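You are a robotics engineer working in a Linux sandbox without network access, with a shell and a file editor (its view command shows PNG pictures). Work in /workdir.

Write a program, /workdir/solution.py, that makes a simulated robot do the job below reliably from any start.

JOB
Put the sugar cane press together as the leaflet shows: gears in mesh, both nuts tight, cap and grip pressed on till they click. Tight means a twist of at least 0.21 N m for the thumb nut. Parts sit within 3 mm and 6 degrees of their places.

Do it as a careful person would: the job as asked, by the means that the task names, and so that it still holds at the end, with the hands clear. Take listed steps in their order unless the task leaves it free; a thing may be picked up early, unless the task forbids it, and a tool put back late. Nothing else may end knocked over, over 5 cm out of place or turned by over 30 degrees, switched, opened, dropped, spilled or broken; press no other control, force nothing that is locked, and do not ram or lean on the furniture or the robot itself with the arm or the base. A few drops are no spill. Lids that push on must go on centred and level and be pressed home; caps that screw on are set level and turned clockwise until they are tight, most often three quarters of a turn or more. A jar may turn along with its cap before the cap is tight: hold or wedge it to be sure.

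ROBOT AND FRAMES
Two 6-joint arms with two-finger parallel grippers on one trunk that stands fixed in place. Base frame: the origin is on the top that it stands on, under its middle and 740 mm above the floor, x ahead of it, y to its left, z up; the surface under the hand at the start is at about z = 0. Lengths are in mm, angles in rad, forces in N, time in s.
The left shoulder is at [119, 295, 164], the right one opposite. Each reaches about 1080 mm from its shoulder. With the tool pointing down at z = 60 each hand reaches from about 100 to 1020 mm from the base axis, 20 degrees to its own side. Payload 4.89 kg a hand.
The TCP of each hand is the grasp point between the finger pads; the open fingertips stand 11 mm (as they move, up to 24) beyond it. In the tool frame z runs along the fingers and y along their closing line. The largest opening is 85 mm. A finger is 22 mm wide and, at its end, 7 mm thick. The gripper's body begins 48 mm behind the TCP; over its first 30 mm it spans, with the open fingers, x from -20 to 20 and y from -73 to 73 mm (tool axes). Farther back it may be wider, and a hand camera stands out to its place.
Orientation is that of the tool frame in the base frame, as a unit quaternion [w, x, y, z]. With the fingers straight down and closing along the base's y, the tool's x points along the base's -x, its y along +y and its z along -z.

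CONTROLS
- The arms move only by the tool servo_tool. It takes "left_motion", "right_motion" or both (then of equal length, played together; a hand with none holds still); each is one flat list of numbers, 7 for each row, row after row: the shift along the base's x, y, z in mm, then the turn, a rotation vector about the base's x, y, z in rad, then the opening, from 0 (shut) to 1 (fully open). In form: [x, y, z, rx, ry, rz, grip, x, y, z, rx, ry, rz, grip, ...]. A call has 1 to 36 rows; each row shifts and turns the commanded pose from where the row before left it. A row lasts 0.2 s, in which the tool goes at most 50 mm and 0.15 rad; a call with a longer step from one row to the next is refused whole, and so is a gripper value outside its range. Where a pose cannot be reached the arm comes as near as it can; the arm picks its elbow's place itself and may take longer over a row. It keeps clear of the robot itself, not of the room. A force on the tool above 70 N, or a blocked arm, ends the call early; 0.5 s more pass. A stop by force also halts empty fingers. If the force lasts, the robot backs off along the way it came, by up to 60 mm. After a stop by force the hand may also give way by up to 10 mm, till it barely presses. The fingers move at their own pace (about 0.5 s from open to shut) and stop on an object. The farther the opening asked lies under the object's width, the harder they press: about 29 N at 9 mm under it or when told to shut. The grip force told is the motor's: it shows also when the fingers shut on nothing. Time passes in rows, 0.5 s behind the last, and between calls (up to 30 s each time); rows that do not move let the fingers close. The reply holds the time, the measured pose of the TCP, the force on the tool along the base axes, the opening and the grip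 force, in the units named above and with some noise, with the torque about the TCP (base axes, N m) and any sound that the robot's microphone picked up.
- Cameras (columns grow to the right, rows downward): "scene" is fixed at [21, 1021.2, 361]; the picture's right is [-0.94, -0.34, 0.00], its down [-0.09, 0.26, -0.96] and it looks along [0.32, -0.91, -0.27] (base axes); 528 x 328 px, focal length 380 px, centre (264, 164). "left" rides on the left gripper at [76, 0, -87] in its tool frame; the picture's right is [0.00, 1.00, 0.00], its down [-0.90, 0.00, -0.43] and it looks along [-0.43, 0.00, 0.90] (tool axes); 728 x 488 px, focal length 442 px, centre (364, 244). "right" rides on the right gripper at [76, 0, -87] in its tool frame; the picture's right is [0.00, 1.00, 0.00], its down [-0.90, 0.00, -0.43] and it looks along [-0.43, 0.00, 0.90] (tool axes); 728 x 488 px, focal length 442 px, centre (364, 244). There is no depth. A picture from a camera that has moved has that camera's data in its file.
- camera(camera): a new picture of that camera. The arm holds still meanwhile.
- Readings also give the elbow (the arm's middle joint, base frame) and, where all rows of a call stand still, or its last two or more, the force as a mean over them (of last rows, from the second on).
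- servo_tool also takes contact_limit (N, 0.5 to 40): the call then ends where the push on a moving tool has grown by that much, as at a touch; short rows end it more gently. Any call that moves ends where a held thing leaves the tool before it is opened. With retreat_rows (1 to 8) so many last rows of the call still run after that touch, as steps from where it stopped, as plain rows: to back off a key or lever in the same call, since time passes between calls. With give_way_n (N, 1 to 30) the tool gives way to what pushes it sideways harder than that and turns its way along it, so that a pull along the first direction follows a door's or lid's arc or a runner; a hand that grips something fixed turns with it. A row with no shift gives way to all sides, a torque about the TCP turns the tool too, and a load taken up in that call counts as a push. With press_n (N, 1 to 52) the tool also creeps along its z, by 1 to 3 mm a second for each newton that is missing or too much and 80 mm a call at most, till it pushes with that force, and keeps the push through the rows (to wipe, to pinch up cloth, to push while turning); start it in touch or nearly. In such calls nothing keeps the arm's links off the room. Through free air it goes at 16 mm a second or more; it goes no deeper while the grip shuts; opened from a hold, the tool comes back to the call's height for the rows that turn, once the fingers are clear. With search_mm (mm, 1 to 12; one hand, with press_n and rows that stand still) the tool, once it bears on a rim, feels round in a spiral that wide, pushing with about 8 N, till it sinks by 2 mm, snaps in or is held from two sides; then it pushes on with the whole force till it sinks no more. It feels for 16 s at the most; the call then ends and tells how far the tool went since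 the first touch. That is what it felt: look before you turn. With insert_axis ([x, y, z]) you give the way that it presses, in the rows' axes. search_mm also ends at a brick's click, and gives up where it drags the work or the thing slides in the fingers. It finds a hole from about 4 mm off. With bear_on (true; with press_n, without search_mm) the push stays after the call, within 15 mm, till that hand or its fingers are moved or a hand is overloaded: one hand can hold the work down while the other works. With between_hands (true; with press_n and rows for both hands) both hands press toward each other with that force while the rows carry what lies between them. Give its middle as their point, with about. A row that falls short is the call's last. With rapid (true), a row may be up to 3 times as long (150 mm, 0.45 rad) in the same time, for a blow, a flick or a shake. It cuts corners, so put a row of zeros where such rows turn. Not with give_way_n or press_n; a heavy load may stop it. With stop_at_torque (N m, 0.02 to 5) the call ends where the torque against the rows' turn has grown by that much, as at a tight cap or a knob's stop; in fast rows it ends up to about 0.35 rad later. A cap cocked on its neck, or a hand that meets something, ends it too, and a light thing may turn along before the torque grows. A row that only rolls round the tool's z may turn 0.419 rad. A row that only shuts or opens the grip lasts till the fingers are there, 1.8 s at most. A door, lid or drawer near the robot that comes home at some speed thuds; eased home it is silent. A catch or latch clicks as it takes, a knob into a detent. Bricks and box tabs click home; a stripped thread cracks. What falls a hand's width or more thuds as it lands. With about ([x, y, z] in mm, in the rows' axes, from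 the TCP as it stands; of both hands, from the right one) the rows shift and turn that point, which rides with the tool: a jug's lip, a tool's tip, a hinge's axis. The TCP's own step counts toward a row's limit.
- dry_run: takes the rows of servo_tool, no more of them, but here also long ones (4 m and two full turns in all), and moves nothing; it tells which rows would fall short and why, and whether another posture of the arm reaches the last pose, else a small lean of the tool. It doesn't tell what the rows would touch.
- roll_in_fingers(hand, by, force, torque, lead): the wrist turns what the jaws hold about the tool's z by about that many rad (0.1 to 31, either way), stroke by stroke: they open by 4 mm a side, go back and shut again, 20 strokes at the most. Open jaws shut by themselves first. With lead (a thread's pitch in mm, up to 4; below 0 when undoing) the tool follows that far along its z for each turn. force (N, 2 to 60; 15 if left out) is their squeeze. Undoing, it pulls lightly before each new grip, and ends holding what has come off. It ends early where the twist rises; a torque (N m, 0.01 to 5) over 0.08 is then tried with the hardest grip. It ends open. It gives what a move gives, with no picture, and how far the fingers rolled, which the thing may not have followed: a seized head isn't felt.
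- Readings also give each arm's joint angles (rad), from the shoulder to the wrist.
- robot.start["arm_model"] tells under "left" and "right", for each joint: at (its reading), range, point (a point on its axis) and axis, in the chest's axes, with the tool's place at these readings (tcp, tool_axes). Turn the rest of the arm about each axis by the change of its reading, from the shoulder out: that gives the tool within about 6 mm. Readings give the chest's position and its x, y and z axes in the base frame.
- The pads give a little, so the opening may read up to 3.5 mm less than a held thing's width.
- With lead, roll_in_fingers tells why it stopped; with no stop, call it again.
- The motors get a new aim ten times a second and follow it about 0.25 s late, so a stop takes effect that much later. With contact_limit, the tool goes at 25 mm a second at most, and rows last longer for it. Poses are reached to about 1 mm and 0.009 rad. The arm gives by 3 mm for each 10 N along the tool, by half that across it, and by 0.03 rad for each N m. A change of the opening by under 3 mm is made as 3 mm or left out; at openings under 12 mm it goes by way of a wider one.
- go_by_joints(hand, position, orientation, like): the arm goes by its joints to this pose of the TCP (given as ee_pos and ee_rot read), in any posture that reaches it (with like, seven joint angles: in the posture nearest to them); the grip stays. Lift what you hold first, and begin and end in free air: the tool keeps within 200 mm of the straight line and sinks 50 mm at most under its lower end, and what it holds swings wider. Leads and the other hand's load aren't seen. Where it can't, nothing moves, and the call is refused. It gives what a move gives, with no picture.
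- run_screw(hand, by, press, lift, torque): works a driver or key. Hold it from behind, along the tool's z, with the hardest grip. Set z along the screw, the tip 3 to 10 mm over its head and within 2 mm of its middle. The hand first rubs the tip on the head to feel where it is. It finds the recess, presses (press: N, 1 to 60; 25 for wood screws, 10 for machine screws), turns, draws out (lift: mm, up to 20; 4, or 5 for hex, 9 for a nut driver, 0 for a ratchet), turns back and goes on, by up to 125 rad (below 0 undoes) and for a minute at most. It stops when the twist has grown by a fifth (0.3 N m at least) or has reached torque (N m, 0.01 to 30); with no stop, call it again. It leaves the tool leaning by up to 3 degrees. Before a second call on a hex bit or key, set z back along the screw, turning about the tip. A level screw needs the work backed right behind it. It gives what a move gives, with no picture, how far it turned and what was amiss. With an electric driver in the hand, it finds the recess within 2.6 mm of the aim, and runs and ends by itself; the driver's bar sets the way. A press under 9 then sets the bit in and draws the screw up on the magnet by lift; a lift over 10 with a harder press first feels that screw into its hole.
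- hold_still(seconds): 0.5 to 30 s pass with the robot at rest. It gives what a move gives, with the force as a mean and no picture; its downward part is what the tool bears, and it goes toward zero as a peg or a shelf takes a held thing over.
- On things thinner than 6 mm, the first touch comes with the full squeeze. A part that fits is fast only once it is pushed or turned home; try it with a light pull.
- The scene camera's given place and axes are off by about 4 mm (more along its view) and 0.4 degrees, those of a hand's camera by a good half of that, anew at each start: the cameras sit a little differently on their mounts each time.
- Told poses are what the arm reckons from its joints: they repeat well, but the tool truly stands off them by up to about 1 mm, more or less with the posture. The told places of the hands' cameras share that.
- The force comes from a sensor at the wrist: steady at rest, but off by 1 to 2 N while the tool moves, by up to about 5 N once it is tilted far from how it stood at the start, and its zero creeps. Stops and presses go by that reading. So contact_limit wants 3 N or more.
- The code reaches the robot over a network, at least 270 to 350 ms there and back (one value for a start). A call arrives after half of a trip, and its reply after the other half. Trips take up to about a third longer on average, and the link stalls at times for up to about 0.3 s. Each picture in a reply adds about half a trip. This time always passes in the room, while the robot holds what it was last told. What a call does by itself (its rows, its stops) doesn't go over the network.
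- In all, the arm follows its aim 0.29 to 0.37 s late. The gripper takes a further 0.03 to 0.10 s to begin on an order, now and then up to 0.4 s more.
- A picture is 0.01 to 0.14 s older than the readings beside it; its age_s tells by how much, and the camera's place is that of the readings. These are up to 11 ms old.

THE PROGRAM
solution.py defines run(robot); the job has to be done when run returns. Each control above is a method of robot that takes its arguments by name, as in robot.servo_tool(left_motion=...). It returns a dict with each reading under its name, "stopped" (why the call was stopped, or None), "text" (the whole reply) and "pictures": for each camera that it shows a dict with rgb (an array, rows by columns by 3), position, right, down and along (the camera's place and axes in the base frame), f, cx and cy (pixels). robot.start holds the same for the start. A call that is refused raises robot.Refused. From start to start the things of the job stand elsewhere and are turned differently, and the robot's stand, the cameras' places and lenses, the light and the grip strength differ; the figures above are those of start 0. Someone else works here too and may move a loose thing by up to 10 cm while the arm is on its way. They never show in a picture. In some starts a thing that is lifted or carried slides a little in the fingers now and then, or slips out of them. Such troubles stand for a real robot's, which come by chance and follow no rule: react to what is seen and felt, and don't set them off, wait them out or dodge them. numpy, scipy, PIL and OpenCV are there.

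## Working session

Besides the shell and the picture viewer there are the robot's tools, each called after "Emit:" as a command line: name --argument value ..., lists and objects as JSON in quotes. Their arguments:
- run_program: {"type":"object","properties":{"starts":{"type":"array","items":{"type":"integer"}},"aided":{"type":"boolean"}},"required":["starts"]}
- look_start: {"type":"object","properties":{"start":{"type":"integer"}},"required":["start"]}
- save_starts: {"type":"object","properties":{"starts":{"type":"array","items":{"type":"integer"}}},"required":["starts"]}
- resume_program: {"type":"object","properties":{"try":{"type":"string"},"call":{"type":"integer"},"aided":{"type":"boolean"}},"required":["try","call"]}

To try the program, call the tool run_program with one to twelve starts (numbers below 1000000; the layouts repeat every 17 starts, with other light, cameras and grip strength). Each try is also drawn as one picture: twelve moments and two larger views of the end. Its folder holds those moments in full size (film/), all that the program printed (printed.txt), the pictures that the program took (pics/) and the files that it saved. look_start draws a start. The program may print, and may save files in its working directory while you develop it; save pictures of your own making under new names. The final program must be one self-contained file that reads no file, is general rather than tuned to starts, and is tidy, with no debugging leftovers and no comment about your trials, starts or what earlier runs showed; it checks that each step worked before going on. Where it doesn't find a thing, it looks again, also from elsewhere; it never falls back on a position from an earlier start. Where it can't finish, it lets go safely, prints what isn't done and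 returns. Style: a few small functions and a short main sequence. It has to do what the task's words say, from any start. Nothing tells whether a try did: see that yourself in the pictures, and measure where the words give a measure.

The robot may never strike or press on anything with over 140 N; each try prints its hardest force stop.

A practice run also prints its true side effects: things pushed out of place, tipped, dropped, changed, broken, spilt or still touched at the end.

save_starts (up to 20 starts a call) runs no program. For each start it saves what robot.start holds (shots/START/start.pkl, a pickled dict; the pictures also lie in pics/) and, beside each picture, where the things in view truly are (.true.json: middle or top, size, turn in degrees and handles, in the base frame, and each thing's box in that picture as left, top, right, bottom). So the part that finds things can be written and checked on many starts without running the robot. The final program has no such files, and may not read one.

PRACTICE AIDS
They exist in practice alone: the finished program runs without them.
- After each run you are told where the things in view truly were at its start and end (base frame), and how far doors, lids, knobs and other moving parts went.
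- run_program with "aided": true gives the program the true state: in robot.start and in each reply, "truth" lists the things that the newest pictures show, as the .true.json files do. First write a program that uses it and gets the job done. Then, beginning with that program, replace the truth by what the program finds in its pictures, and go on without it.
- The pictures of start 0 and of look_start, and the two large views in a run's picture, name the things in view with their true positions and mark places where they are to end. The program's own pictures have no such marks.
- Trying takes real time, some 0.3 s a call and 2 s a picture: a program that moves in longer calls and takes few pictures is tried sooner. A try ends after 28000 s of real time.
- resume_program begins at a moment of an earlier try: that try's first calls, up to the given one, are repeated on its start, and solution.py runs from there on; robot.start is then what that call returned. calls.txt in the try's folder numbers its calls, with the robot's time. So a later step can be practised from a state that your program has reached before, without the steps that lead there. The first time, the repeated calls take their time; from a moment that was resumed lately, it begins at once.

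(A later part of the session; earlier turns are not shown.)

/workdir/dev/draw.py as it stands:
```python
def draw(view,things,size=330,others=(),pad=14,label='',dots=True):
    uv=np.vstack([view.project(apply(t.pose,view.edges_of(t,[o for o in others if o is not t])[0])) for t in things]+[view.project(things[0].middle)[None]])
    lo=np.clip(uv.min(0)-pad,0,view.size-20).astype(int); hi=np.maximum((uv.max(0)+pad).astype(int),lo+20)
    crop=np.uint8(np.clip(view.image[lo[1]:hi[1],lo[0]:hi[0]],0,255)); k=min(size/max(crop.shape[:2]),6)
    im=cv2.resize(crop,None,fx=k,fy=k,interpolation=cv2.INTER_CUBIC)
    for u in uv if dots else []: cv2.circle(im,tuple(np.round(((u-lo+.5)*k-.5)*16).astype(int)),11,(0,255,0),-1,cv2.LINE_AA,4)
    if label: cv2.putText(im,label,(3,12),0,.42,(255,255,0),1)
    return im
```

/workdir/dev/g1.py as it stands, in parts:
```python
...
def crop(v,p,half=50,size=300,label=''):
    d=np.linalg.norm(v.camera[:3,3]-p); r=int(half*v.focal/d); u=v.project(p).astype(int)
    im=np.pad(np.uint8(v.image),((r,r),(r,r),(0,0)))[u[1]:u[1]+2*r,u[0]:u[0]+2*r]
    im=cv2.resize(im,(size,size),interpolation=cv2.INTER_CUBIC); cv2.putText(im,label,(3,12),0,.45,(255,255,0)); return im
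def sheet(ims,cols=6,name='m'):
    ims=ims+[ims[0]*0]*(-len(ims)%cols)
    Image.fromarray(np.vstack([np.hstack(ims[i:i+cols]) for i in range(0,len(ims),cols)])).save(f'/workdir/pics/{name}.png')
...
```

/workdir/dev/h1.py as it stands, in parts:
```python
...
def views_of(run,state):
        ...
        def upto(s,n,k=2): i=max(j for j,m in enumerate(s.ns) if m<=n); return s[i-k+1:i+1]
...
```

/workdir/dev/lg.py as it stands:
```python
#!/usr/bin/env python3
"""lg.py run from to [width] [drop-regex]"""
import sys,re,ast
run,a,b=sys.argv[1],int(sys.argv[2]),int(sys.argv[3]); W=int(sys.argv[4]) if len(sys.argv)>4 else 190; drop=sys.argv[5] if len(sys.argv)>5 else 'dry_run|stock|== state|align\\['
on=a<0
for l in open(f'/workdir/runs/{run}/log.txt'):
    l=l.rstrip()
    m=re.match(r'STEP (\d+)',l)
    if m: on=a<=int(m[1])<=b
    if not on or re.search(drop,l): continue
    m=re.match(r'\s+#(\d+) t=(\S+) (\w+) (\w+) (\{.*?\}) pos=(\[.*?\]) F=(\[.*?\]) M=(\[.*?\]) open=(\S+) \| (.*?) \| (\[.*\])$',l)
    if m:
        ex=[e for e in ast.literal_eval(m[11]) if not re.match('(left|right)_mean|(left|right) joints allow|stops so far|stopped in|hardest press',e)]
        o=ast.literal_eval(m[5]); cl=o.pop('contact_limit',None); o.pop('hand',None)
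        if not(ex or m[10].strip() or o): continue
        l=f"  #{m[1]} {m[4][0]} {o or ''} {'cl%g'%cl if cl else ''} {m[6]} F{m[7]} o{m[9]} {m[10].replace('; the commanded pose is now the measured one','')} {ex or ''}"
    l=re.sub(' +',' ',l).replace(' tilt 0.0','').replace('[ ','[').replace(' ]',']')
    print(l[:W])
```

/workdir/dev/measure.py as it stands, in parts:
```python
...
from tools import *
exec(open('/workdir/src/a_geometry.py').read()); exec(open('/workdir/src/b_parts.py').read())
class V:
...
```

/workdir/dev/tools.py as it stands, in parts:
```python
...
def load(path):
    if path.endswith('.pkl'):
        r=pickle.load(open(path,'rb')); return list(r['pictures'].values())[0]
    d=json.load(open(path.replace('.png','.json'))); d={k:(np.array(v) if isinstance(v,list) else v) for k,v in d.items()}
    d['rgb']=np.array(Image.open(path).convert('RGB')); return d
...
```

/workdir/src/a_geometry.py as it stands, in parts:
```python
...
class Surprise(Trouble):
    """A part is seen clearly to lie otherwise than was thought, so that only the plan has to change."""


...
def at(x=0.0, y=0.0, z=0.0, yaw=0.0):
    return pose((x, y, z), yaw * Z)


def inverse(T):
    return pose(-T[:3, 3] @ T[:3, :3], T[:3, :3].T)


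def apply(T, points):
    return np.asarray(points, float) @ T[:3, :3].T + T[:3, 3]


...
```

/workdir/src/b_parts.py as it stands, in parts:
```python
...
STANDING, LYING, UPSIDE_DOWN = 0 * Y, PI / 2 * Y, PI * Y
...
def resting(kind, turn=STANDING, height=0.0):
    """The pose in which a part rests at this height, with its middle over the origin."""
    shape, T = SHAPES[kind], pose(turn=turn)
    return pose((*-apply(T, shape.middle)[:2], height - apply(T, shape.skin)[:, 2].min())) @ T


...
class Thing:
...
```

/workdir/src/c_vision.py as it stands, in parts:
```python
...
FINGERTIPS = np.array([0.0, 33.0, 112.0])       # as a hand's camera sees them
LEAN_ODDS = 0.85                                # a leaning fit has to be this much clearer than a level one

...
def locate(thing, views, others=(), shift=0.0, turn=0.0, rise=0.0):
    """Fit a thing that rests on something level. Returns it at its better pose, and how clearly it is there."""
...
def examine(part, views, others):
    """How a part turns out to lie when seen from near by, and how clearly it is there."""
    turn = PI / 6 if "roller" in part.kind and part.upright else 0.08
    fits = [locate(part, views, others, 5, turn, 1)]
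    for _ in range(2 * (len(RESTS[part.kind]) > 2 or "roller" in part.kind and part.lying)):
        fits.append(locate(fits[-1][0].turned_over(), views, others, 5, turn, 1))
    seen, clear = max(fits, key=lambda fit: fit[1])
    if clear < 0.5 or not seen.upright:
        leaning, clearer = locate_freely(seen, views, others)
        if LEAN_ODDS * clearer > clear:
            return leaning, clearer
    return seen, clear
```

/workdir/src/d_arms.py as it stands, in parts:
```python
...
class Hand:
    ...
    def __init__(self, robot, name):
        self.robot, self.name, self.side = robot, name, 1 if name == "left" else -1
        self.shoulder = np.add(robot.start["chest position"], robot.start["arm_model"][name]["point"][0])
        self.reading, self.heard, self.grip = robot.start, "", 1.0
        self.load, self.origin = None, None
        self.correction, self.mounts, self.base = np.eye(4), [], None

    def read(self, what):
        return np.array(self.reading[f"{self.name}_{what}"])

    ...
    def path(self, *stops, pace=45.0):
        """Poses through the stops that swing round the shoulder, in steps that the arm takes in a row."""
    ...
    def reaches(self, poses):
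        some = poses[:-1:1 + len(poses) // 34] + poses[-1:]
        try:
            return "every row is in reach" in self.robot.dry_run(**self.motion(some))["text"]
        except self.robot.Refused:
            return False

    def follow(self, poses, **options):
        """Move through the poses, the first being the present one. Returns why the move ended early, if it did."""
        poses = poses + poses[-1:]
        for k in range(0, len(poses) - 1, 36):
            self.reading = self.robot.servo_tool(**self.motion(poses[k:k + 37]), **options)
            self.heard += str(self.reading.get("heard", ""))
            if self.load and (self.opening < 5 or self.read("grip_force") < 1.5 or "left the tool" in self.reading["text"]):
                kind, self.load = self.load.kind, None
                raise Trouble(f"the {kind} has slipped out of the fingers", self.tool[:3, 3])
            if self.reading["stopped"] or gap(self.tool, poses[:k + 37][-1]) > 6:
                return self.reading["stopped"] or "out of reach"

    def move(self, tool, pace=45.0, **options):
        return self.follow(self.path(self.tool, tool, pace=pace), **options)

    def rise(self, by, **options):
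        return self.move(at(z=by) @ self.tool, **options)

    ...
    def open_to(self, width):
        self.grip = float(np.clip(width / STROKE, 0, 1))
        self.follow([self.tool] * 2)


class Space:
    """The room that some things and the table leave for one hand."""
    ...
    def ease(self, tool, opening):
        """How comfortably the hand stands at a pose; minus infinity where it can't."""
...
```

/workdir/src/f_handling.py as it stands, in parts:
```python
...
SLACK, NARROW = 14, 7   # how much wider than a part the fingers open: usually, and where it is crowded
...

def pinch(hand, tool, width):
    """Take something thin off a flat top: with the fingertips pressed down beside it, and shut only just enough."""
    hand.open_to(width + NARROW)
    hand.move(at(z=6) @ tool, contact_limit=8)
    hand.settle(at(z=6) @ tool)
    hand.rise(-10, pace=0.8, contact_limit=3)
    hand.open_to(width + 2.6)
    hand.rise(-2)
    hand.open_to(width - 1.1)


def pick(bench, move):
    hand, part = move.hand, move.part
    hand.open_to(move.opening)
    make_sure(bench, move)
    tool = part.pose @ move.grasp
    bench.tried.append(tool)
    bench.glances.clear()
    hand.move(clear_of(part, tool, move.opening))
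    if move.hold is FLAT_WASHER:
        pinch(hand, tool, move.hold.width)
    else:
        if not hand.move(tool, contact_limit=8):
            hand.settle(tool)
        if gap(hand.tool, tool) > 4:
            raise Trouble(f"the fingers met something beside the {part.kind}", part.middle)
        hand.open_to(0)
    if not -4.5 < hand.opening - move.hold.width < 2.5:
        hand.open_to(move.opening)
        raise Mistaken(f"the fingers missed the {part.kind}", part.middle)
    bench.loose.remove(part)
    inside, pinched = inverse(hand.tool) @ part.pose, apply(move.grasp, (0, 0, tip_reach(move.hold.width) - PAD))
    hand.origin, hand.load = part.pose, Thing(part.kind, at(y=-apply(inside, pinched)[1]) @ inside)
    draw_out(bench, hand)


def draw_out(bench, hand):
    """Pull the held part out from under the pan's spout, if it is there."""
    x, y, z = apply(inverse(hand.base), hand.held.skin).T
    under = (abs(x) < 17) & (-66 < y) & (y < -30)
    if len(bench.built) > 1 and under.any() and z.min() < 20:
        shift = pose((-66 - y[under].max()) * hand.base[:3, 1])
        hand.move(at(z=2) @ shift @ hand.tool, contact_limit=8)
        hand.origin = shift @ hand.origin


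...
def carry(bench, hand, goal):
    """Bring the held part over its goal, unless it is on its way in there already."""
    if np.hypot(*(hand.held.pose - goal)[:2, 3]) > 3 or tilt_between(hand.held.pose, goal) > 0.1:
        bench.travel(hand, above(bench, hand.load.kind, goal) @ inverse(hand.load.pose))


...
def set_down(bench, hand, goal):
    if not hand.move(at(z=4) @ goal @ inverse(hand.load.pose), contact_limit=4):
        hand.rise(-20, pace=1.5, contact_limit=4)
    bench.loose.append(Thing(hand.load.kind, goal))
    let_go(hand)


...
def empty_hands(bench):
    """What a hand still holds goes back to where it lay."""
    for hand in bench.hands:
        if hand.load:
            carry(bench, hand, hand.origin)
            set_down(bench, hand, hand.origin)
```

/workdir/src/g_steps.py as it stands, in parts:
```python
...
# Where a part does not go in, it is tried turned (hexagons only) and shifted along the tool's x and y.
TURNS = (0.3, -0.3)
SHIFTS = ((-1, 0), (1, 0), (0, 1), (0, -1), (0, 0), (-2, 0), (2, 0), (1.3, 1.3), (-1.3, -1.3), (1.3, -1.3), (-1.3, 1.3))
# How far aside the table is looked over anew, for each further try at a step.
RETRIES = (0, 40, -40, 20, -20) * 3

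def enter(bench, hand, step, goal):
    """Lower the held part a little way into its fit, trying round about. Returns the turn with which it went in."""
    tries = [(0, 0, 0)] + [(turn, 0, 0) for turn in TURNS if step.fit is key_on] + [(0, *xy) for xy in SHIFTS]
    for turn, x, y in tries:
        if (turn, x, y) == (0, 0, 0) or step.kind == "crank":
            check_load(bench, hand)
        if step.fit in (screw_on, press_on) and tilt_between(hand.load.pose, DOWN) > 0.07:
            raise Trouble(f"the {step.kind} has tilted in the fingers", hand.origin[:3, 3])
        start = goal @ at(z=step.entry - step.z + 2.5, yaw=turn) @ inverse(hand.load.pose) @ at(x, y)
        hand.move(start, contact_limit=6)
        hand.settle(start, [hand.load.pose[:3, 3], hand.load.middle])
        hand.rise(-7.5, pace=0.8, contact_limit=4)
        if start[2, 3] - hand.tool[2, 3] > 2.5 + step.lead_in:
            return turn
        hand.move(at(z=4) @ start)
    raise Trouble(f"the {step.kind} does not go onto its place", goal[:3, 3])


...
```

```bash
cd /workdir; cat dev/offline.py | head -40; cat dev/g1.py; cat dev/spy.py | cut -c1-220; ls dev; grep -a -n -i "cap" runs/027_start18/log.txt | cut -c1-200 | tail -20
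```

```text
import sys; sys.path.insert(0,'/workdir/dev')
from tools import *
import time
for f in sorted(glob.glob('/workdir/src/*.py')): exec(compile(open(f).read(),f,'exec'))
np.set_printoptions(precision=2,suppress=True,linewidth=170)
class FakeRobot:
    start=pickle.load(open('/workdir/shots/0/start.pkl','rb'))
    def dry_run(s,**k): return {'text':'every row is in reach'}
def H(name='left'):
    h=Hand(FakeRobot(),name); h.mounts=[pose((75.6,0,-86.6),np.array([[0,1,0],[-.9031,0,-.4295],[-.4295,0,.9031]]).T)]; return h
exec(open('/workdir/dev/draw.py').read())
import sys; ARGS=sys.argv[1:]
__name__='x'; exec(open('/workdir/dev/h1.py').read())
def crop(v,p,half=50,size=300,label=''):
    d=np.linalg.norm(v.camera[:3,3]-p); r=int(half*v.focal/d); u=v.project(p).astype(int)
    im=np.pad(np.uint8(v.image),((r,r),(r,r),(0,0)))[u[1]:u[1]+2*r,u[0]:u[0]+2*r]
    im=cv2.resize(im,(size,size),interpolation=cv2.INTER_CUBIC); cv2.putText(im,label,(3,12),0,.45,(255,255,0)); return im
def sheet(ims,cols=6,name='m'):
    ims=ims+[ims[0]*0]*(-len(ims)%cols)
    Image.fromarray(np.vstack([np.hstack(ims[i:i+cols]) for i in range(0,len(ims),cols)])).save(f'/workdir/pics/{name}.png')
if ARGS==['a']:
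  ims=[]
  for run,n,p in(('024_start15',1118,(210,-266,13)),('024_start10',978,(540,-380,13)),('024_start10',897,(641,-199,13))):
    hs,V,st=views_of(run,'state19'); p=np.array(p)
    for v in V.upto(n,2): ims.append(crop(v,p,label=f'{run} {v.n}'))
    far=best_views(V.upto(n+70,20) if n!=897 else V[:24],p)
    for v in far: ims.append(crop(v,p,label=f'{run} {v.n}'))
    ims+=[ims[0]*0]*(-len(ims)%6)
  sheet(ims)
def topview(b,x0,x1,y0,y1,s=3,extra=(),name='m1'):
    im=np.full((int((x1-x0)*s),int((y1-y0)*s),3),255,np.uint8)
    for t in list(b.things)+list(extra):
        P=t.skin; P=P[(P[:,2]<200)]
        for p in P:
            c=int(255*min(1,p[2]/150)); cv2.circle(im,(int((y1-p[1])*s),int((x1-p[0])*s)),1,(c,0,255-c),-1)
        cv2.putText(im,t.kind,(int((y1-t.middle[1])*s),int((x1-t.middle[0])*s)),0,.5,(0,120,0))
    Image.fromarray(im).save(f'/workdir/pics/{name}.png')
import sys, pickle, time, traceback
from PIL import Image
np.set_printoptions(precision=2,suppress=True,linewidth=200)
class Spy:
    """logs calls, keeps pictures and the newest truth"""
    def __init__(s,robot):
        s.r=robot; s.start=robot.start; s.Refused=robot.Refused; s.n=0; s.pics=[]; s.truth=robot.start.get('truth'); s.keep=False; s.last=robot.start
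    def __getattr__(s,name):
        f=getattr(s.r,name)
        def call(**k):
            r=f(**k); s.n+=1
            if name=='camera':
                s.truth=r.get('truth')
                if s.keep: s.pics.append(dict(hand=k['camera'],n=s.n,pic={a:b for a,b in r['pictures'][k['camera']].items() if a!='rgb'},truth=s.truth,reading={a:b for a,b in s.last.items() if a not in('pictures','truth'
            elif name=='dry_run':
                if 'every row is in reach' not in r['text']: print(f'   #{s.n} dry_run:',r['text'][:200])
            else:
                s.last=r
                h=k.get('hand') or ('left' if 'left_motion' in k else 'right')
                opts={a:b for a,b in k.items() if not a.endswith('_motion')}
                extra=[l for l in r['text'].splitlines() if l.split(':')[0] not in r and l.strip()]
                extra+=[f'{a}={r[a]}' for a in r if a not in KEYS]
                if VERBOSE or r['stopped'] or set(opts)-{'contact_limit'} or extra:
                    print(f"   #{s.n} t={r['time_s']} {name} {h} {opts} pos={r[h+'_ee_pos']} F={r[h+'_ft_force']} M={r[h+'_moment']} open={r[h+'_opening']} | {brief(r['stopped'])} | {extra}")
            return r
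        return call
KEYS=['stopped', 'text', 'time_s', 'truth','chest position', 'chest axes', 'pictures', 'arm_model']+[h+k for h in('left_','right_') for k in('ee_pos','ee_rot','ft_force','moment','opening','grip_force','joint angles','el
VERBOSE=False; STOPLEN=300
def start_log(): sys.stdout=open('log.txt','w',buffering=1)
import base64, zlib, os
SHOTS=[]
def shot(views,things,others=(),label=''):
    for v in views[-1:]:
        try: SHOTS.append(draw(v,things,300,others,pad=18,label=f'{ROBOT.n} '+label))
        except Exception as e: print('shot failed',e)
def flush_shots():
    for k in range(0,len(SHOTS),24):
        o=np.zeros((4*300,6*300,3),np.uint8)
        for j,i in enumerate(SHOTS[k:k+24]): o[j//6*300:j//6*300+i.shape[0],j%6*300:j%6*300+i.shape[1]]=i[:300,:300]
        Image.fromarray(o[:300*(-(-len(SHOTS[k:k+24])//6))]).save(f'shots{k//24}.png')
NAME={'juice pan':'pan','top plate':'plate','spacer tube':'spacer','bronze bushing':'bushing','gear wheel':'gear','thumb nut':'nut','press crank':'crank','crank grip':'grip','shaft cap':'cap','roller holder':'holder','pa
def true_of(t):
    c=[u for u in (ROBOT.truth or []) if NAME.get(u['name'],u['name'])==t.kind]
    if not c: return ''
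    u=min(c,key=lambda u:np.linalg.norm(t.middle-u['centre'])); return f"true {u['centre']} yaw {u['yaw']} tilt {u.get('tilt')}"
def describe(t): return f"{t.kind} mid {t.middle} yaw {np.degrees(yaw_of(t.pose)):.1f} tilt {np.degrees(np.arccos(min(1,t.pose[2,2]))):.1f}"
def hook(name,after):
    f=globals()[name]
    def g(*a,**k):
        r=f(*a,**k); after(r,*a,**k); return r
    globals()[name]=g
def caller(): return sys._getframe(3).f_code.co_name
def on_locate(r,thing,views,others=(),*a,**k):
    if caller() not in ('see_mate','install'): return
    print(f'  #{ROBOT.n} locate[{caller()}] {describe(r[0])} moved {r[0].middle-thing.middle} clear {r[1]:.2f}',true_of(r[0])); shot(views,[r[0]],[o for o in neighbours(thing,others)],f'{caller()} {r[1]:.2f}')
def on_examine(r,thing,views,others):
    print(f'  #{ROBOT.n} examine {describe(r[0])} moved {r[0].middle-thing.middle} {np.degrees(tilt_between(r[0].pose,thing.pose)):.0f}deg clear {r[1]:.2f}',true_of(r[0])); shot(views,[r[0]],[o for o in neighbours(thing,
def on_plan(r,bench,parts,*a,**k):
    if r is None: print('  plan: none',[describe(p) for p in parts],f'{time.process_time():.0f}cpu'); return
    A,B=r.part.pose@r.grasp,r.goal@r.grasp; sp=Space(r.hand,[t for t in bench.things if t is not r.part])
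    print(f'  #{ROBOT.n} plan {r.hand.name} {describe(r.part)} from {r.hand.posture(A)} room {sp.room(A,r.opening)} to {B[:3,3]} {r.hand.posture(B)[3:]} room {sp.room(at(z=10)@B,r.opening)} {time.process_time():.0f}cpu')
_ts=Bench.take_stock
def take_stock(b,v,wanted='',*a):
    old=list(b.loose); t0=time.process_time(); _ts(b,v,wanted,*a); print(f'  #{ROBOT.n} take_stock {wanted} {len(v)} views {time.process_time()-t0:.0f}s')
    tr=[]
    for p in ROBOT.pics[-len(v):]: tr+=p['truth'] or []
    keep=ROBOT.truth; ROBOT.truth=tr
    for t in b.loose:
        if not any(o.kind==t.kind and gap(o.pose,t.pose)<4 for o in old):
            print('   stock' if not old else '   new',describe(t),true_of(t))
            if old: near=best_views(v,t.middle); shot(near[:1],[t],neighbours(t,b.things),f'new {t.kind} {clearness(t,near,neighbours(t,b.things)):.2f}')
    for o in old:
        if not any(o.kind==t.kind and gap(o.pose,t.pose)<4 for t in b.loose): print('   gone',describe(o))
    if wanted: print('   truth',{(u['name'],tuple(u['centre']),u['yaw'],u.get('tilt')) for u in tr[-200:] if family(NAME.get(u['name'],u['name']))==wanted and 'centre' in u})
    ROBOT.truth=keep
    pickle.dump(dict(n=ROBOT.n,ns=[getattr(x,'n',None) for x in v],wanted=wanted,**{g:[(t.kind,t.pose) for t in l] for g,l in(('fixed',b.fixed),('built',b.built),('old',old),('loose',b.loose))},hands=[(h.correction,h.mou
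Bench.take_stock=take_stock
_look=Hand.look
def look(h): v=_look(h); v.n=ROBOT.n; return v
Hand.look=look
_cl=check_load
def check_load(b,h):
    o=h.load; _cl(b,h); d=apply(np.eye(4),h.load.middle-o.middle); t=np.degrees(tilt_between(h.load.pose,o.pose))
    if np.abs(d).max()>.8 or t>1: print(f'  #{ROBOT.n} load moved {d} {t:.1f}deg')
def on_enter(r,b,h,step,goal): print(f'  #{ROBOT.n} entered turn {r} above seat {h.held.pose[:3,3]-goal[:3,3]}')
def on_fit(r,*a):
    return
    h,goal=(a[0],a[2]) if isinstance(a[0],Hand) else (a[1],a[3]); print(f'  #{ROBOT.n} home {h.held.pose[:3,3]-goal[:3,3]} heard {h.heard}')
_lg=let_go
def let_go(h): print(f'  #{ROBOT.n} let go {describe(h.held)}'); _lg(h)
hook('locate',on_locate); hook('examine',on_examine); hook('plan',on_plan); hook('enter',on_enter)
def save_state(bench,k):
    st=dict(k=k,n=ROBOT.n,**{g:[(t.kind,t.pose) for t in getattr(bench,g)] for g in('fixed','built','loose')},hands=[(h.correction,h.mount,h.base,h.grip) for h in bench.hands])
    pickle.dump(ROBOT.pics,open('pics.pkl','wb')); pickle.dump(st,open(f'state{k}.pkl','wb')); print(f'== state {k} at call {ROBOT.n} t={ROBOT.last["time_s"]}')
def load_state(bench,st):
    for g in('fixed','built','loose'): setattr(bench,g,[Thing(*t) for t in st[g]])
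    for h,(c,m,b,g) in zip(bench.hands,st['hands']): h.correction,h.mounts,h.base,h.grip=c,[m]*10,b,g
    ROBOT.n=st['n']

def brief(t):
    if not t: return ''
    if 'changed by as much as was asked' in t: return 'touch'
    return t[:400]
build.py
c1.py
collect.py
d1.py
data.py
draw.py
ed.py
explib.py
f1.py
f2.py
f3.py
f4.py
fix0.pkl
g1.py
h1.py
h2.py
h3.py
k1.py
k2.py
l1.py
lay_019_start0.pkl
lay_019_start1.pkl
lay_019_start2.pkl
lay_019_start3.pkl
lay_019_start4.pkl
lay_019_start5.pkl
lay_019_start6.pkl
lay_019_start7.pkl
lay_old10.pkl
lay_old11.pkl
lay_old13.pkl
lay_old14.pkl
lay_old15.pkl
lay_old8.pkl
lay_old9.pkl
layouts.py
lg.py
m1.py
m2.py
main1.py
main2.py
main3.py
main4.py
main5.py
measure.py
mon.sh
offline.py
s1.py
s2.py
s3.py
s4.py
smoke.py
spy.py
state17_fix.pkl
sum.sh
survey_prog.py
t.py
t2.py
t3.py
t4.py
t5.py
t6.py
t7.py
t8.py
t9.py
tools.py
world0.pkl
world1.pkl
world10.pkl
world11.pkl
world13.pkl
world14.pkl
world15.pkl
world2.pkl
world3.pkl
world4.pkl
world5.pkl
world6.pkl
world7.pkl
world8.pkl
world9.pkl
55:   stock cap mid [464.13  28.44   8.  ] yaw 0.0 tilt 0.0 
647:STEP 18 cap 0
648:  plan: none ['cap mid [464.13  28.44   8.  ] yaw 0.0 tilt 0.0'] 161cpu
650:  #859 plan left cap mid [464.13  28.44   8.  ] yaw 0.0 tilt 0.0 from [576.74  -0.69  28.33  -0.06  -0.16   2.16] room [ 3.6  16.04 46.21] to [228.58  37.45  28.33] [0.17 0.02 0.24] room [13.6 25.
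654:  #867 examine cap mid [462.59  28.65   8.  ] yaw 0.0 tilt 0.0 moved [-1.54  0.21  0.  ] 0deg clear 0.71 
661:  #875 let go cap mid [230.15  35.1    7.9 ] yaw 89.9 tilt 0.2
664:  #880 plan left cap mid [230.  35.   8.] yaw 90.0 tilt 0.0 from [421.05  -1.16  27.3    0.     0.    -0.05] room [ 4.14 25.     inf] to [379.82 -50.32 185.3 ] [0.   0.   0.05] room [14.14 25.    
672:  #896 examine cap mid [228.61  36.62   8.  ] yaw -90.0 tilt 180.0 moved [-1.39  1.62  0.  ] 180deg clear 0.54 
673:Trying again: the cap does not lie as it seemed to.
675:  plan: none ['cap mid [228.61  36.62   8.  ] yaw -90.0 tilt 180.0'] 170cpu
676:  plan: none ['cap mid [228.61  36.62   8.  ] yaw -90.0 tilt 180.0'] 171cpu
677:  #899 plan left cap mid [228.61  36.62   8.  ] yaw -90.0 tilt 180.0 from [302.3   -1.31  29.03   0.43   0.25  -0.06] room [ 3.47 25.     inf] to [270.52 188.21  18.42] [-0.31 -0.81 -0.45] room [ 
681:  #907 examine cap mid [228.35  36.12   8.  ] yaw 90.0 tilt 0.0 moved [-0.26 -0.51  0.  ] 180deg clear 0.58 
682:Trying again: the cap does not lie as it seemed to.
683:  #910 plan left cap mid [228.35  36.12   8.  ] yaw 90.0 tilt 0.0 from [419.36  -1.16  27.3   -0.     0.    -0.05] room [ 4.14 25.     inf] to [379.82 -50.32 185.3 ] [0.   0.   0.05] room [14.14 2
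691:  #926 examine cap mid [228.22  35.89   8.  ] yaw 90.0 tilt 0.0 moved [-0.13 -0.23  0.  ] 0deg clear 0.56 
707:  #941 let go cap mid [380.05 -51.37 167.9 ] yaw 90.1 tilt 0.2
```

```bash
cd /workdir; cat > dev/n1.py <<'EOF'
import sys,re; sys.argv=sys.argv[:1]
exec(open('/workdir/dev/g1.py').read())
ims=[]
for f in sorted(glob.glob('/workdir/runs/02[467]_start*/log.txt')):
    run=f.split('/')[-2]
    L=[l for l in open(f) if re.search(r'examine (cap|nut) ',l)]
    if not L or not glob.glob(f'/workdir/runs/{run}/pics.pkl'): continue
    sts=sorted(glob.glob(f'/workdir/runs/{run}/state*.pkl'))
    try: hs,V,st=views_of(run,sts[0].split('/')[-1][:-4])
    except Exception as e: print(run,e); continue
    for l in L:
        m=re.search(r'#(\d+) examine (\w+) mid \[(.*?)\] yaw (\S+) tilt (\S+)',l); n=int(m[1]); kind=m[2]; mid=np.array(m[3].split(),float); tilt=float(m[5])
        if 20<tilt<160 or mid[2]>10: continue
        if kind=='nut' and not run.startswith('027'): continue
        try: vs=V.upto(n,2)
        except Exception as e: print(run,n,e); continue
        r=[]
        for turn in (STANDING,UPSIDE_DOWN):
            t,c=locate(Thing(kind,at(*mid[:2])@resting(kind,turn)),vs,(),5); t,c=locate(t,vs,(),2); r.append(c)
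        print(run,n,kind,mid[:2].round(),'seen',tilt,'stand %.2f flip %.2f diff %+.2f'%(r[0],r[1],r[0]-r[1]),l.split('true')[-1].strip()[-30:] if 'true' in l else '')
        if kind=='cap' and r[0]-r[1]<.1: ims+=[crop(v,mid,25,label=f'{run} {n}') for v in vs]
sheet(ims[:24])
EOF
time python3 dev/n1.py
```

```text
024_start10 869 cap [238. 159.] seen 0.0 stand 0.60 flip 0.50 diff +0.10 
024_start11 1454 cap [231. -51.] seen 0.0 stand 0.62 flip 0.52 diff +0.10 
024_start13 1095 cap [214. -78.] seen 0.0 stand 0.63 flip 0.37 diff +0.27 
024_start14 1273 cap [ 562. -240.] seen 0.0 stand 0.64 flip 0.40 diff +0.24 
024_start15 1096 cap [147. -71.] seen 0.0 stand 0.63 flip 0.35 diff +0.28 
024_start9 836 cap [195. -42.] seen 0.0 stand 0.69 flip 0.45 diff +0.24 
024_start9 863 cap [410. -95.] seen 0.0 stand 0.59 flip 0.41 diff +0.17 
026_start10 1305 cap [237. 158.] seen 0.0 stand 0.57 flip 0.52 diff +0.05 
026_start12 884 cap [566.  31.] seen 0.0 stand 0.52 flip 0.43 diff +0.08 
026_start15 1026 cap [147. -71.] seen 0.0 stand 0.59 flip 0.37 diff +0.23 
026_start16 1062 cap [226. -15.] seen 0.0 stand 0.69 flip 0.37 diff +0.32 
026_start17 2801 cap [169. -31.] seen 0.0 stand 0.57 flip 0.40 diff +0.18 
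026_start20 957 cap [ 523. -200.] seen 0.0 stand 0.61 flip 0.45 diff +0.16 
026_start21 1005 cap [ 375. -360.] seen 0.0 stand 0.60 flip 0.37 diff +0.24 
026_start8 1269 cap [ 277. -294.] seen 0.0 stand 0.64 flip 0.40 diff +0.24 
026_start8 1296 cap [ 484. -276.] seen 0.0 stand 0.62 flip 0.40 diff +0.22 
027_start11 437 nut [502.  -9.] seen 0.0 stand 0.63 flip 0.35 diff +0.28 .0, 5.0, 7.0] yaw 172.0 tilt 0
027_start11 550 nut [234. -92.] seen 180.0 stand 0.42 flip 0.51 diff -0.09 .0, 5.0, 7.0] yaw 172.0 tilt 0
027_start11 561 nut [235. -92.] seen 180.0 stand 0.39 flip 0.57 diff -0.18 .0, 5.0, 7.0] yaw 172.0 tilt 0
027_start11 604 nut [ 378. -483.] seen 0.0 stand 0.67 flip 0.42 diff +0.25 .0, 5.0, 7.0] yaw 172.0 tilt 0
027_start14 238 cap [ 562. -240.] seen 0.0 stand 0.68 flip 0.48 diff +0.21 
027_start18 583 nut [470.  76.] seen 0.0 stand 0.66 flip 0.45 diff +0.21 
027_start18 623 nut [ 456. -170.] seen 0.0 stand 0.62 flip 0.37 diff +0.25 68.0, 138.0] yaw -159.0 tilt 0
027_start18 645 nut [ 501. -290.] seen 0.0 stand 0.67 flip 0.40 diff +0.27 68.0, 138.0] yaw -159.0 tilt 0
027_start18 867 cap [463.  29.] seen 0.0 stand 0.71 flip 0.55 diff +0.16 
027_start18 896 cap [229.  37.] seen 180.0 stand 0.53 flip 0.54 diff -0.01 
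027_start18 907 cap [228.  36.] seen 0.0 stand 0.58 flip 0.48 diff +0.09 
027_start18 926 cap [228.  36.] seen 0.0 stand 0.56 flip 0.52 diff +0.04 
027_start19 525 nut [221. -88.] seen 0.0 stand 0.54 flip 0.36 diff +0.19 
027_start19 562 nut [151. 285.] seen 0.0 stand 0.68 flip 0.45 diff +0.23 
027_start19 585 nut [260. 110.] seen 0.0 stand 0.67 flip 0.42 diff +0.25 
027_start19 809 cap [ 254. -171.] seen 180.0 stand 0.52 flip 0.53 diff -0.01 
027_start19 820 cap [ 255. -171.] seen 0.0 stand 0.56 flip 0.53 diff +0.03 
027_start19 839 cap [ 255. -171.] seen 0.0 stand 0.53 flip 0.51 diff +0.02 
027_start22 524 nut [ 236. -101.] seen 0.0 stand 0.60 flip 0.37 diff +0.23 
027_start22 687 nut [231. 211.] seen 0.0 stand 0.68 flip 0.40 diff +0.28 
027_start22 1171 cap [ 101. -189.] seen 0.0 stand 0.64 flip 0.39 diff +0.25 
027_start22 1204 cap [230.  -5.] seen 0.0 stand 0.70 flip 0.45 diff +0.25 
027_start23 516 nut [165.  97.] seen 0.0 stand 0.63 flip 0.38 diff +0.25 
027_start23 552 nut [ 462. -130.] seen 0.0 stand 0.59 flip 0.38 diff +0.21 
027_start23 575 nut [ 501. -290.] seen 0.0 stand 0.66 flip 0.43 diff +0.23 
027_start23 795 cap [476. -29.] seen 0.0 stand 0.73 flip 0.53 diff +0.20 
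027_start8 176 nut [ 353. -180.] seen 0.0 stand 0.66 flip 0.40 diff +0.26  -180.0, 7.0] yaw -49.0 tilt 0
027_start8 294 nut [225.  -6.] seen 180.0 stand 0.45 flip 0.53 diff -0.07  -6.0, 7.0] yaw -47.0 tilt 180
027_start8 307 nut [225.  -4.] seen 180.0 stand 0.44 flip 0.62 diff -0.18  -6.0, 7.0] yaw -47.0 tilt 180
027_start8 354 nut [229. -10.] seen 0.0 stand 0.63 flip 0.39 diff +0.24 , -10.0, 7.0] yaw 132.0 tilt 0
027_start9 103 cap [194. -42.] seen 0.0 stand 0.66 flip 0.41 diff +0.25 
027_start9 182 cap [ 547. -291.] seen 0.0 stand 0.43 flip 0.39 diff +0.03 
027_start9 290 cap [ 560. -482.] seen 0.0 stand 0.63 flip 0.42 diff +0.21 
027_start9 489 nut [394. -13.] seen 0.0 stand 0.65 flip 0.39 diff +0.27 , -13.0, 7.0] yaw -32.0 tilt 0
real	0m23.780s
user	0m23.216s
sys	0m0.435s
```

View /workdir/pics/m.png

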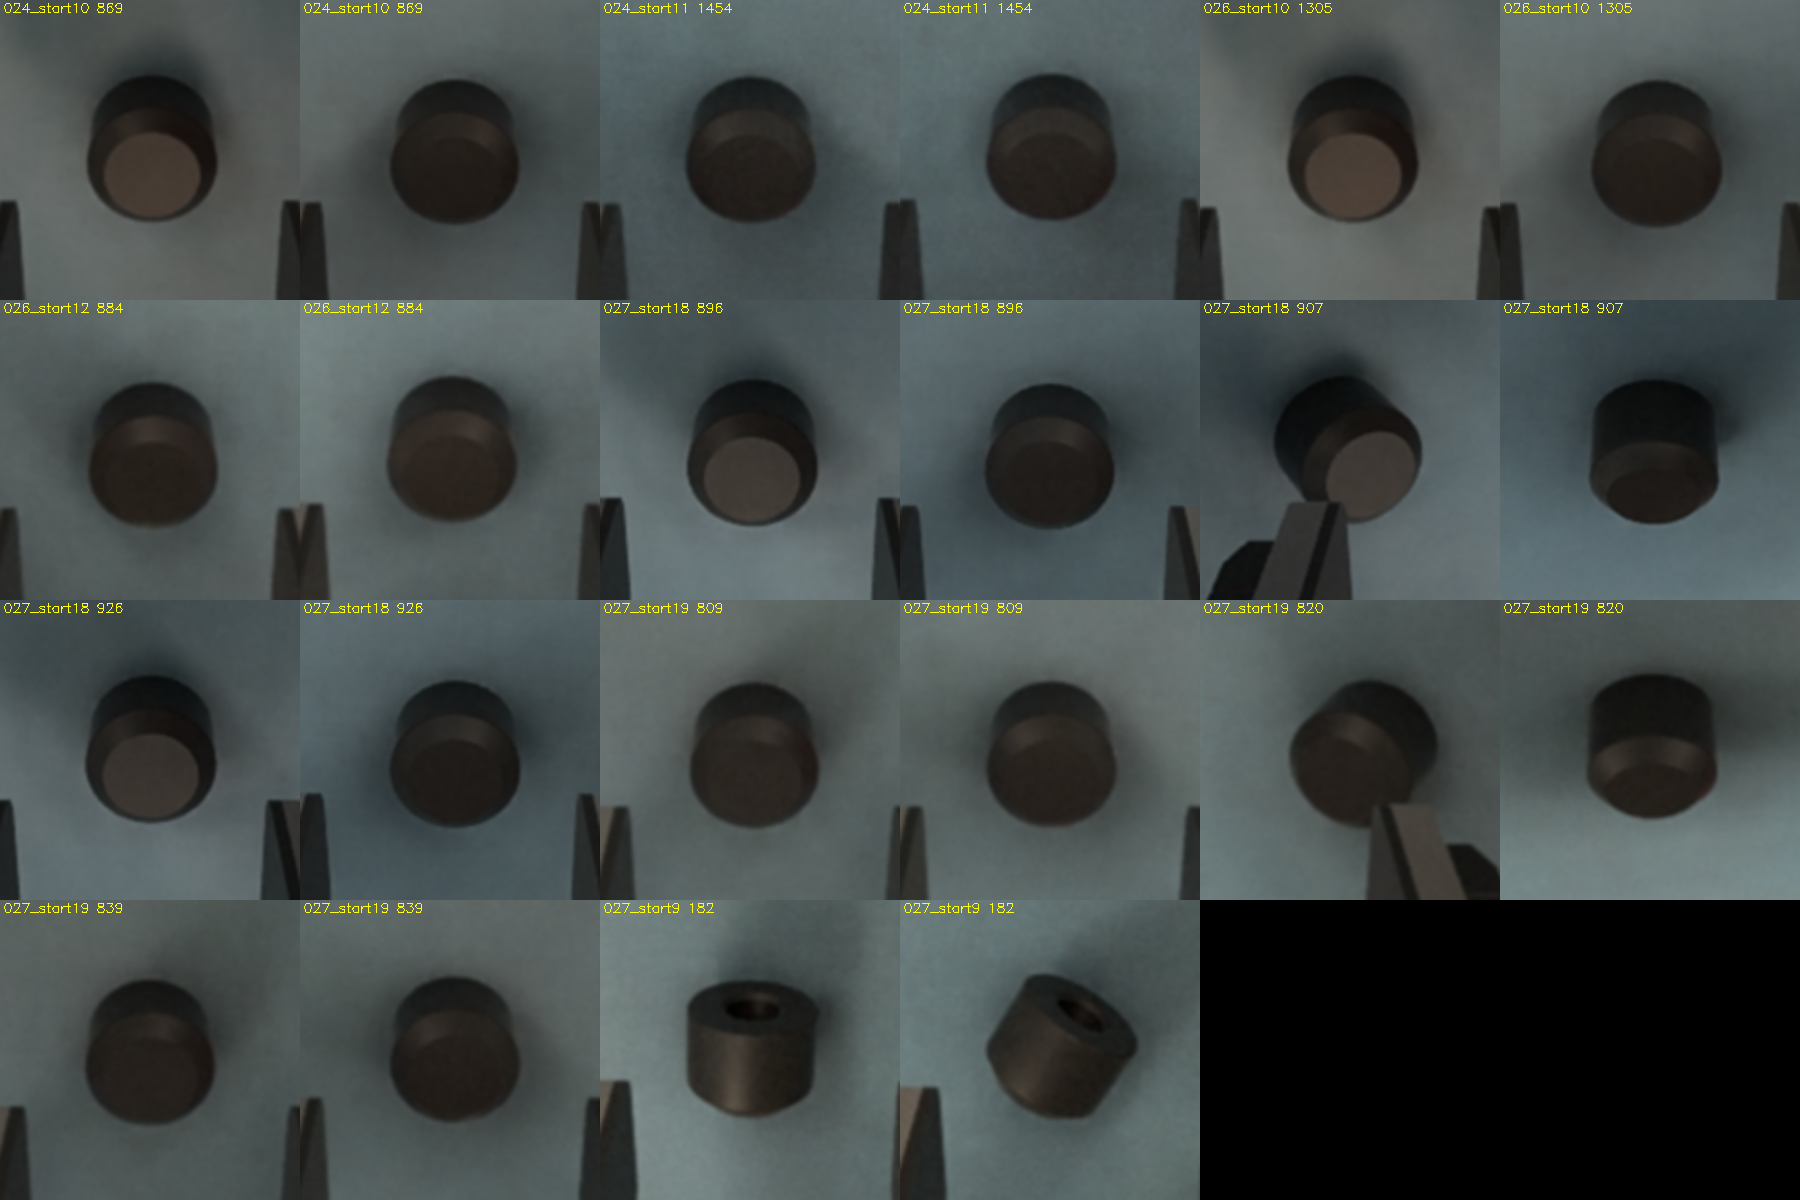

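```bash
cd /workdir; python3 dev/lg.py 027_start9 90 300 170 | grep -v "touch |" | head -70
```

```text
(no output)
```

```bash
cd /workdir; cat dev/lg.py; grep -a -v "servo_tool" runs/027_start9/log.txt | grep -v "stock " | cut -c1-190 | sed -n 1,60p
```

```text
#!/usr/bin/env python3
"""lg.py run from to [width] [drop-regex]"""
import sys,re,ast
run,a,b=sys.argv[1],int(sys.argv[2]),int(sys.argv[3]); W=int(sys.argv[4]) if len(sys.argv)>4 else 190; drop=sys.argv[5] if len(sys.argv)>5 else 'dry_run|stock|== state|align\\['
on=a<0
for l in open(f'/workdir/runs/{run}/log.txt'):
    l=l.rstrip()
    m=re.match(r'STEP (\d+)',l)
    if m: on=a<=int(m[1])<=b
    if not on or re.search(drop,l): continue
    m=re.match(r'\s+#(\d+) t=(\S+) (\w+) (\w+) (\{.*?\}) pos=(\[.*?\]) F=(\[.*?\]) M=(\[.*?\]) open=(\S+) \| (.*?) \| (\[.*\])$',l)
    if m:
        ex=[e for e in ast.literal_eval(m[11]) if not re.match('(left|right)_mean|(left|right) joints allow|stops so far|stopped in|hardest press',e)]
        o=ast.literal_eval(m[5]); cl=o.pop('contact_limit',None); o.pop('hand',None)
        if not(ex or m[10].strip() or o): continue
        l=f"  #{m[1]} {m[4][0]} {o or ''} {'cl%g'%cl if cl else ''} {m[6]} F{m[7]} o{m[9]} {m[10].replace('; the commanded pose is now the measured one','')} {ex or ''}"
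    l=re.sub(' +',' ',l).replace(' tilt 0.0','').replace('[ ','[').replace(' ]',']')
    print(l[:W])
== state 0 at call 90 t=134.2
STEP 0 cap
  #95 plan right cap mid [195.91 -41.59   8.  ] yaw 0.0 tilt 0.0 from [290.63   1.42  29.03   0.4   -0.3    0.13] room [ 3.47 25.     inf] to [ 545.   -311.03   18.42] [-0.18  0.85  0.77] ro
  #103 examine cap mid [194.31 -42.2    8.  ] yaw 0.0 tilt 0.0 moved [-1.6  -0.61  0.  ] 0deg clear 0.65 
  #113 load moved [-1.04 -0.    0.6 ] 0.0deg
  #115 let go cap mid [ 544.88 -290.68   12.18] yaw 179.8 tilt 90.1
  plan: none ['cap mid [ 545.   -290.     10.27] yaw 180.0 tilt 90.0'] 91cpu
  RESULT no set-up cap
  SET UP DONE
   new cap mid [ 548.49 -286.65    8.  ] yaw 0.0 tilt 0.0 
   gone cap mid [ 545.   -290.     10.27] yaw 180.0 tilt 90.0
   truth set()
  #174 plan right cap mid [ 548.49 -286.65    8.  ] yaw 0.0 tilt 0.0 from [506.39   0.27  27.3    0.    -0.     1.05] room [ 4.14 24.56 30.79] to [279.54  -0.29 185.3 ] [ 0.   -0.    0.01] r
  #182 examine cap mid [ 546.64 -290.66    8.  ] yaw 0.0 tilt 0.0 moved [-1.85 -4.01  0.  ] 0deg clear 0.42 
Trying again: the fingers missed the cap
   new cap mid [ 543.96 -291.44   10.27] yaw -88.5 tilt 90.0 
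   gone cap mid [ 546.64 -290.66    8.  ] yaw 0.0 tilt 0.0
   truth set()
  plan: none [] 142cpu
  #257 plan right cap mid [ 543.96 -291.44   10.27] yaw -88.5 tilt 90.0 from [489.55  -0.07  28.17  -0.06   0.64  -2.05] room [ 3.36 25.     inf] to [ 560.   -502.91   17.48] [-0.36  0.68  0
  #265 examine cap mid [ 544.04 -291.35   10.27] yaw -88.0 tilt 90.0 moved [0.08 0.08 0.  ] 1deg clear 0.62 
  #275 load moved [-2.76  0.01  2.32] 0.0deg
  #277 let go cap mid [ 559.7  -485.16   10.76] yaw 90.1 tilt 0.1
  #282 plan right cap mid [ 560. -485.    8.] yaw 90.0 tilt 0.0 from [504.19  -0.13  27.3    0.    -0.     0.13] room [ 4.14 25.     inf] to [279.54  -0.29 185.3 ] [ 0.   -0.    0.01] room [
  #290 examine cap mid [ 559.96 -481.91    8.  ] yaw 90.0 tilt 0.0 moved [-0.04  3.09  0.  ] 0deg clear 0.63 
  RESULT ok cap  cap mid [ 560.17 -481.64   48.8 ] yaw 90.0 tilt 0.0
  #300 let go cap mid [ 559.67 -481.94    8.4 ] yaw 90.0 tilt 0.0
== state 1 at call 302 t=530.8
STEP 1 crank
  plan: none ['crank mid [ 227.32 -462.11   19.75] yaw -82.3 tilt 0.0'] 147cpu
  RESULT no set-up crank
  SET UP DONE
   truth {('press crank', (227.0, -462.0, 20.0), -83.0, 0)}
  plan: none ['crank mid [ 227.33 -461.76   19.75] yaw -82.4 tilt 0.0'] 254cpu
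  plan: none ['crank mid [ 227.33 -461.76   19.75] yaw -82.4 tilt 0.0'] 254cpu
  #359 plan right crank mid [ 227.33 -461.76   19.75] yaw -82.4 tilt 0.0 from [275.11  -0.31  43.55  -0.31  -0.15  -0.92] room [17.13 25.     inf] to [ 411.9  -528.94   43.55] [-0.27 -0.22 -
  #367 examine crank mid [ 226.57 -461.15   19.75] yaw -82.4 tilt 0.0 moved [-0.77  0.61  0.  ] 0deg clear 0.73 true [227.0, -462.0, 20.0] yaw -83.0 tilt 0
  #377 let go crank mid [ 379.81 -485.08   19.54] yaw -59.9 tilt 0.2
  #382 plan right crank mid [ 380.   -485.     19.75] yaw -60.0 tilt 0.0 from [303.29  -0.11  26.25   0.    -0.     0.48] room [ 4.14 25.     inf] to [279.63 -14.29 174.25] [-0.   -0.    2.3
  #390 examine crank mid [ 379.81 -484.98   19.75] yaw -59.8 tilt 0.0 moved [-0.19  0.02  0.  ] 0deg clear 0.74 true [380.0, -486.0, 20.0] yaw -60.0 tilt 0
  RESULT ok crank true [380.0, -487.0, 61.0] yaw -60.0 tilt 0 crank mid [ 379.19 -485.29   60.92] yaw -59.8 tilt 0.2
  #399 let go crank mid [ 379.8  -484.81   20.89] yaw -59.8 tilt 0.3
== state 2 at call 401 t=700.2
STEP 2 nut
  DRAG nut mid [356.17 -35.22   7.  ] yaw 0.0 tilt 0.0
  SET UP DONE
   new nut mid [394.31 -13.29   7.  ] yaw 0.0 tilt 0.0 true [395.0, -13.0, 7.0] yaw -32.0 tilt 0
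   gone nut mid [356.17 -35.22   7.  ] yaw 0.0 tilt 0.0
   truth {('thumb nut', (395.0, -13.0, 7.0), -32.0, 0)}
  #481 plan right nut mid [394.31 -13.29   7.  ] yaw 0.0 tilt 0.0 from [526.55   0.88  26.87   0.    -0.     0.1 ] room [ 4.61 25.     inf] to [278.77 117.7  157.87] [ 0.  -0.  -0.1] room [1
  #489 examine nut mid [394.35 -12.67   7.  ] yaw 0.0 tilt 0.0 moved [0.04 0.63 0.  ] 0deg clear 0.65 true [395.0, -13.0, 7.0] yaw -32.0 tilt 0
  #494 load moved [ 0.  -0.  -1.2] 0.0deg
  RESULT ok nut true [395.0, -13.0, 47.0] yaw -32.0 tilt 1 nut mid [394.11 -12.47  48.2 ] yaw 0.0 tilt 0.0
  #496 let go nut mid [394.11 -12.77   8.4 ] yaw 0.0 tilt 0.0
== state 3 at call 498 t=879.0
STEP 3 washer
  #503 plan left washer mid [307.85 407.07  18.  ] yaw 0.0 tilt 0.0 from [286.83   0.03  36.66  -0.15  -0.08  -0.  ] room [ 4.29 25.     inf] to [577.42 486.4   19.66] [-0.16 -0.06 -0.12] ro
  #511 examine washer mid [307.03 407.27  18.4 ] yaw 0.0 tilt 0.0 moved [-0.82  0.2   0.4 ] 0deg clear 0.70 true [306.0, 407.0, 18.0] yaw -88.0 tilt 0
  #519 load moved [ 0.21  0.   -1.18] 0.0deg
  #520 let go washer mid [575.66 485.47   7.79] yaw 0.0 tilt 0.3
```

```bash
cd /workdir; cat dev/ed.py; cat > /tmp/e1.py <<'EOF'
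import sys; sys.path.insert(0,'/workdir/dev')
from ed import *
import os; os.chdir('/workdir')
EOF
cat >> /tmp/e1.py <<'EOF'
def rep(f,a,b):
    p=f'/workdir/src/{f}'; s=open(p).read(); assert s.count(a)==1,(f,a,s.count(a)); open(p,'w').write(s.replace(a,b))
rep('a_geometry.py','"""A part is seen clearly to lie otherwise than was thought, so that only the plan has to change."""',
 '"""A part is still in plain view where it was, so that the step can be planned anew without looking round."""')
rep('c_vision.py','''LEAN_ODDS = 0.85 ''','''PLAIN_TOP = 0.07                                # by so much a standing cap shows less clearly, for its faint edges
LEAN_ODDS = 0.85 ''')
rep('c_vision.py','''    seen, clear = max(fits, key=lambda fit: fit[1])
''','''    seen, clear = max(fits, key=lambda fit: fit[1] + PLAIN_TOP * (part.kind == "cap" and fit[0].upright))
''')
rep('d_arms.py','''self.opening < 5 or self.read("grip_force") < 1.5 or "left''','''self.opening < 5 or "left''')
rep('d_arms.py','''        self.load, self.origin = None, None
''','''        self.load, self.origin, self.taken_at = None, None, None    # also the poses of the part and the tool at its taking
''')
rep('f_handling.py','''def pinch(hand, tool, width):
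    """Take something thin off a flat top: with the fingertips pressed down beside it, and shut only just enough."""
''','''def pinch(hand, part, tool, width):
    """Lift something thin off a flat top: with the fingertips pressed down beside it, and shut only just enough."""
''')
rep('f_handling.py','''    hand.open_to(width - 1.1)
''','''    hand.open_to(width - 1.2)
    hand.rise(6, pace=1)
    if hand.read("grip_force") < 0.8:
        hand.open_to(width + NARROW)
        raise Surprise(f"the fingers did not get hold of the {part.kind}")
    part.pose = at(z=4) @ part.pose
''')
rep('f_handling.py','pinch(hand, tool, move.hold.width)','pinch(hand, part, tool, move.hold.width)')
rep('f_handling.py','''    hand.origin, hand.load = part.pose, Thing(part.kind, at(y=-apply(inside, pinched)[1]) @ inside)
''','''    hand.load = Thing(part.kind, at(y=-apply(inside, pinched)[1]) @ inside)
    hand.origin, hand.taken_at = part.pose, hand.tool
''')
rep('f_handling.py','''        hand.origin = shift @ hand.origin
''','''        hand.origin, hand.taken_at = shift @ hand.origin, shift @ hand.taken_at
''')
rep('f_handling.py','''    """What a hand still holds goes back to where it lay."""
    for hand in bench.hands:
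        if hand.load:
            carry(bench, hand, hand.origin)
            set_down(bench, hand, hand.origin)
''','''    """What a hand still holds goes back to where it lay: the way it lay or, if the arm can't do that, the way it hangs."""
    for hand in filter(lambda hand: hand.load, bench.hands):
        goal, tool = hand.origin, at(z=4) @ hand.origin @ inverse(hand.load.pose)
        if Space(hand, bench.things).ease(tool, hand.opening) == -np.inf or not hand.reaches(hand.path(hand.tool, tool)):
            hanging = Thing(hand.load.kind, hand.taken_at @ hand.load.pose)
            goal = at(z=Thing(hanging.kind, goal).bottom - hanging.bottom) @ hanging.pose
        carry(bench, hand, goal)
        set_down(bench, hand, goal)
''')
rep('g_steps.py','TURNS = (0.3, -0.3)','TURNS = (0.3, -0.3, 0.15, -0.15)')
rep('g_steps.py','(0, 40, -40, 20, -20) * 3','(0, 40, -40, 20, -20) * 5')
rep('g_steps.py','''or step.kind == "crank":
            check_load''','''or step.kind in ("crank", "washer"):
            check_load''')
EOF
python3 /tmp/e1.py && time python3 dev/smoke.py
```

```text
def sub(path, old, new):
    path='/workdir/src/'+path; s=open(path).read(); assert s.count(old)==1,(path,s.count(old),old); open(path,'w').write(s.replace(old,new))
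def between(path, a, b, new):
    path='/workdir/src/'+path; s=open(path).read(); i=s.index(a); j=s.index(b,i) if b else len(s); open(path,'w').write(s[:i]+new+s[j:])
flat washer ok 1s
    fetch -> pan [ 560. -485.   86.] tilt 72.0
pan [0.   3.14 0.  ] trouble: the pan had to be tipped over 5s
    fetch -> crank [ 365. -290.   15.] tilt 90.0
    fetch -> crank [ 410. -140.   20.] tilt 0.0
crank [1.57 0.   0.  ] ok 3s
    fetch -> crank [ 365. -290.   20.] tilt 0.0
crank [-1.57 -0.   -0.  ] ok 1s
    fetch -> crank [ 365. -290.   69.] tilt 72.0
crank [0.  3.4 0. ] trouble: the crank had to be tipped over 1s
    fetch -> nut [530. 290.   7.] tilt 0.0
nut [0.   1.57 0.  ] ok 1s
    fetch -> nut [575. 485.  14.] tilt 90.0
    fetch -> nut [575. 335.   7.] tilt 0.0
nut [0.   3.14 0.  ] ok 11s
    fetch -> cap [425. -95.  10.] tilt 90.0
    fetch -> cap [440. -25.   8.] tilt 0.0
cap [0.   1.57 0.  ] ok 12s
    fetch -> cap [425. -95.  10.] tilt 90.0
    fetch -> cap [440. -20.   8.] tilt 0.0
cap [0.   3.14 0.  ] ok 17s
    fetch -> bushing [ 365. -290.    7.] tilt 0.0
bushing [0.   1.16 0.  ] ok 1s
    fetch -> bushing [425. -95.  14.] tilt 90.0
bushing [0.   3.14 0.  ] trouble: the bushing had to be tipped over 10s
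    fetch -> grip [ 365. -290.   12.] tilt 90.0
    fetch -> grip [ 410. -170.   31.] tilt 0.0
grip [0.   1.57 0.  ] ok 19s
    fetch -> grip [ 365. -290.   12.] tilt 90.0
    fetch -> grip [ 410. -155.   31.] tilt 0.0
grip [0.   3.14 0.  ] ok 15s
real	1m37.121s
user	1m36.986s
sys	0m0.293s
```

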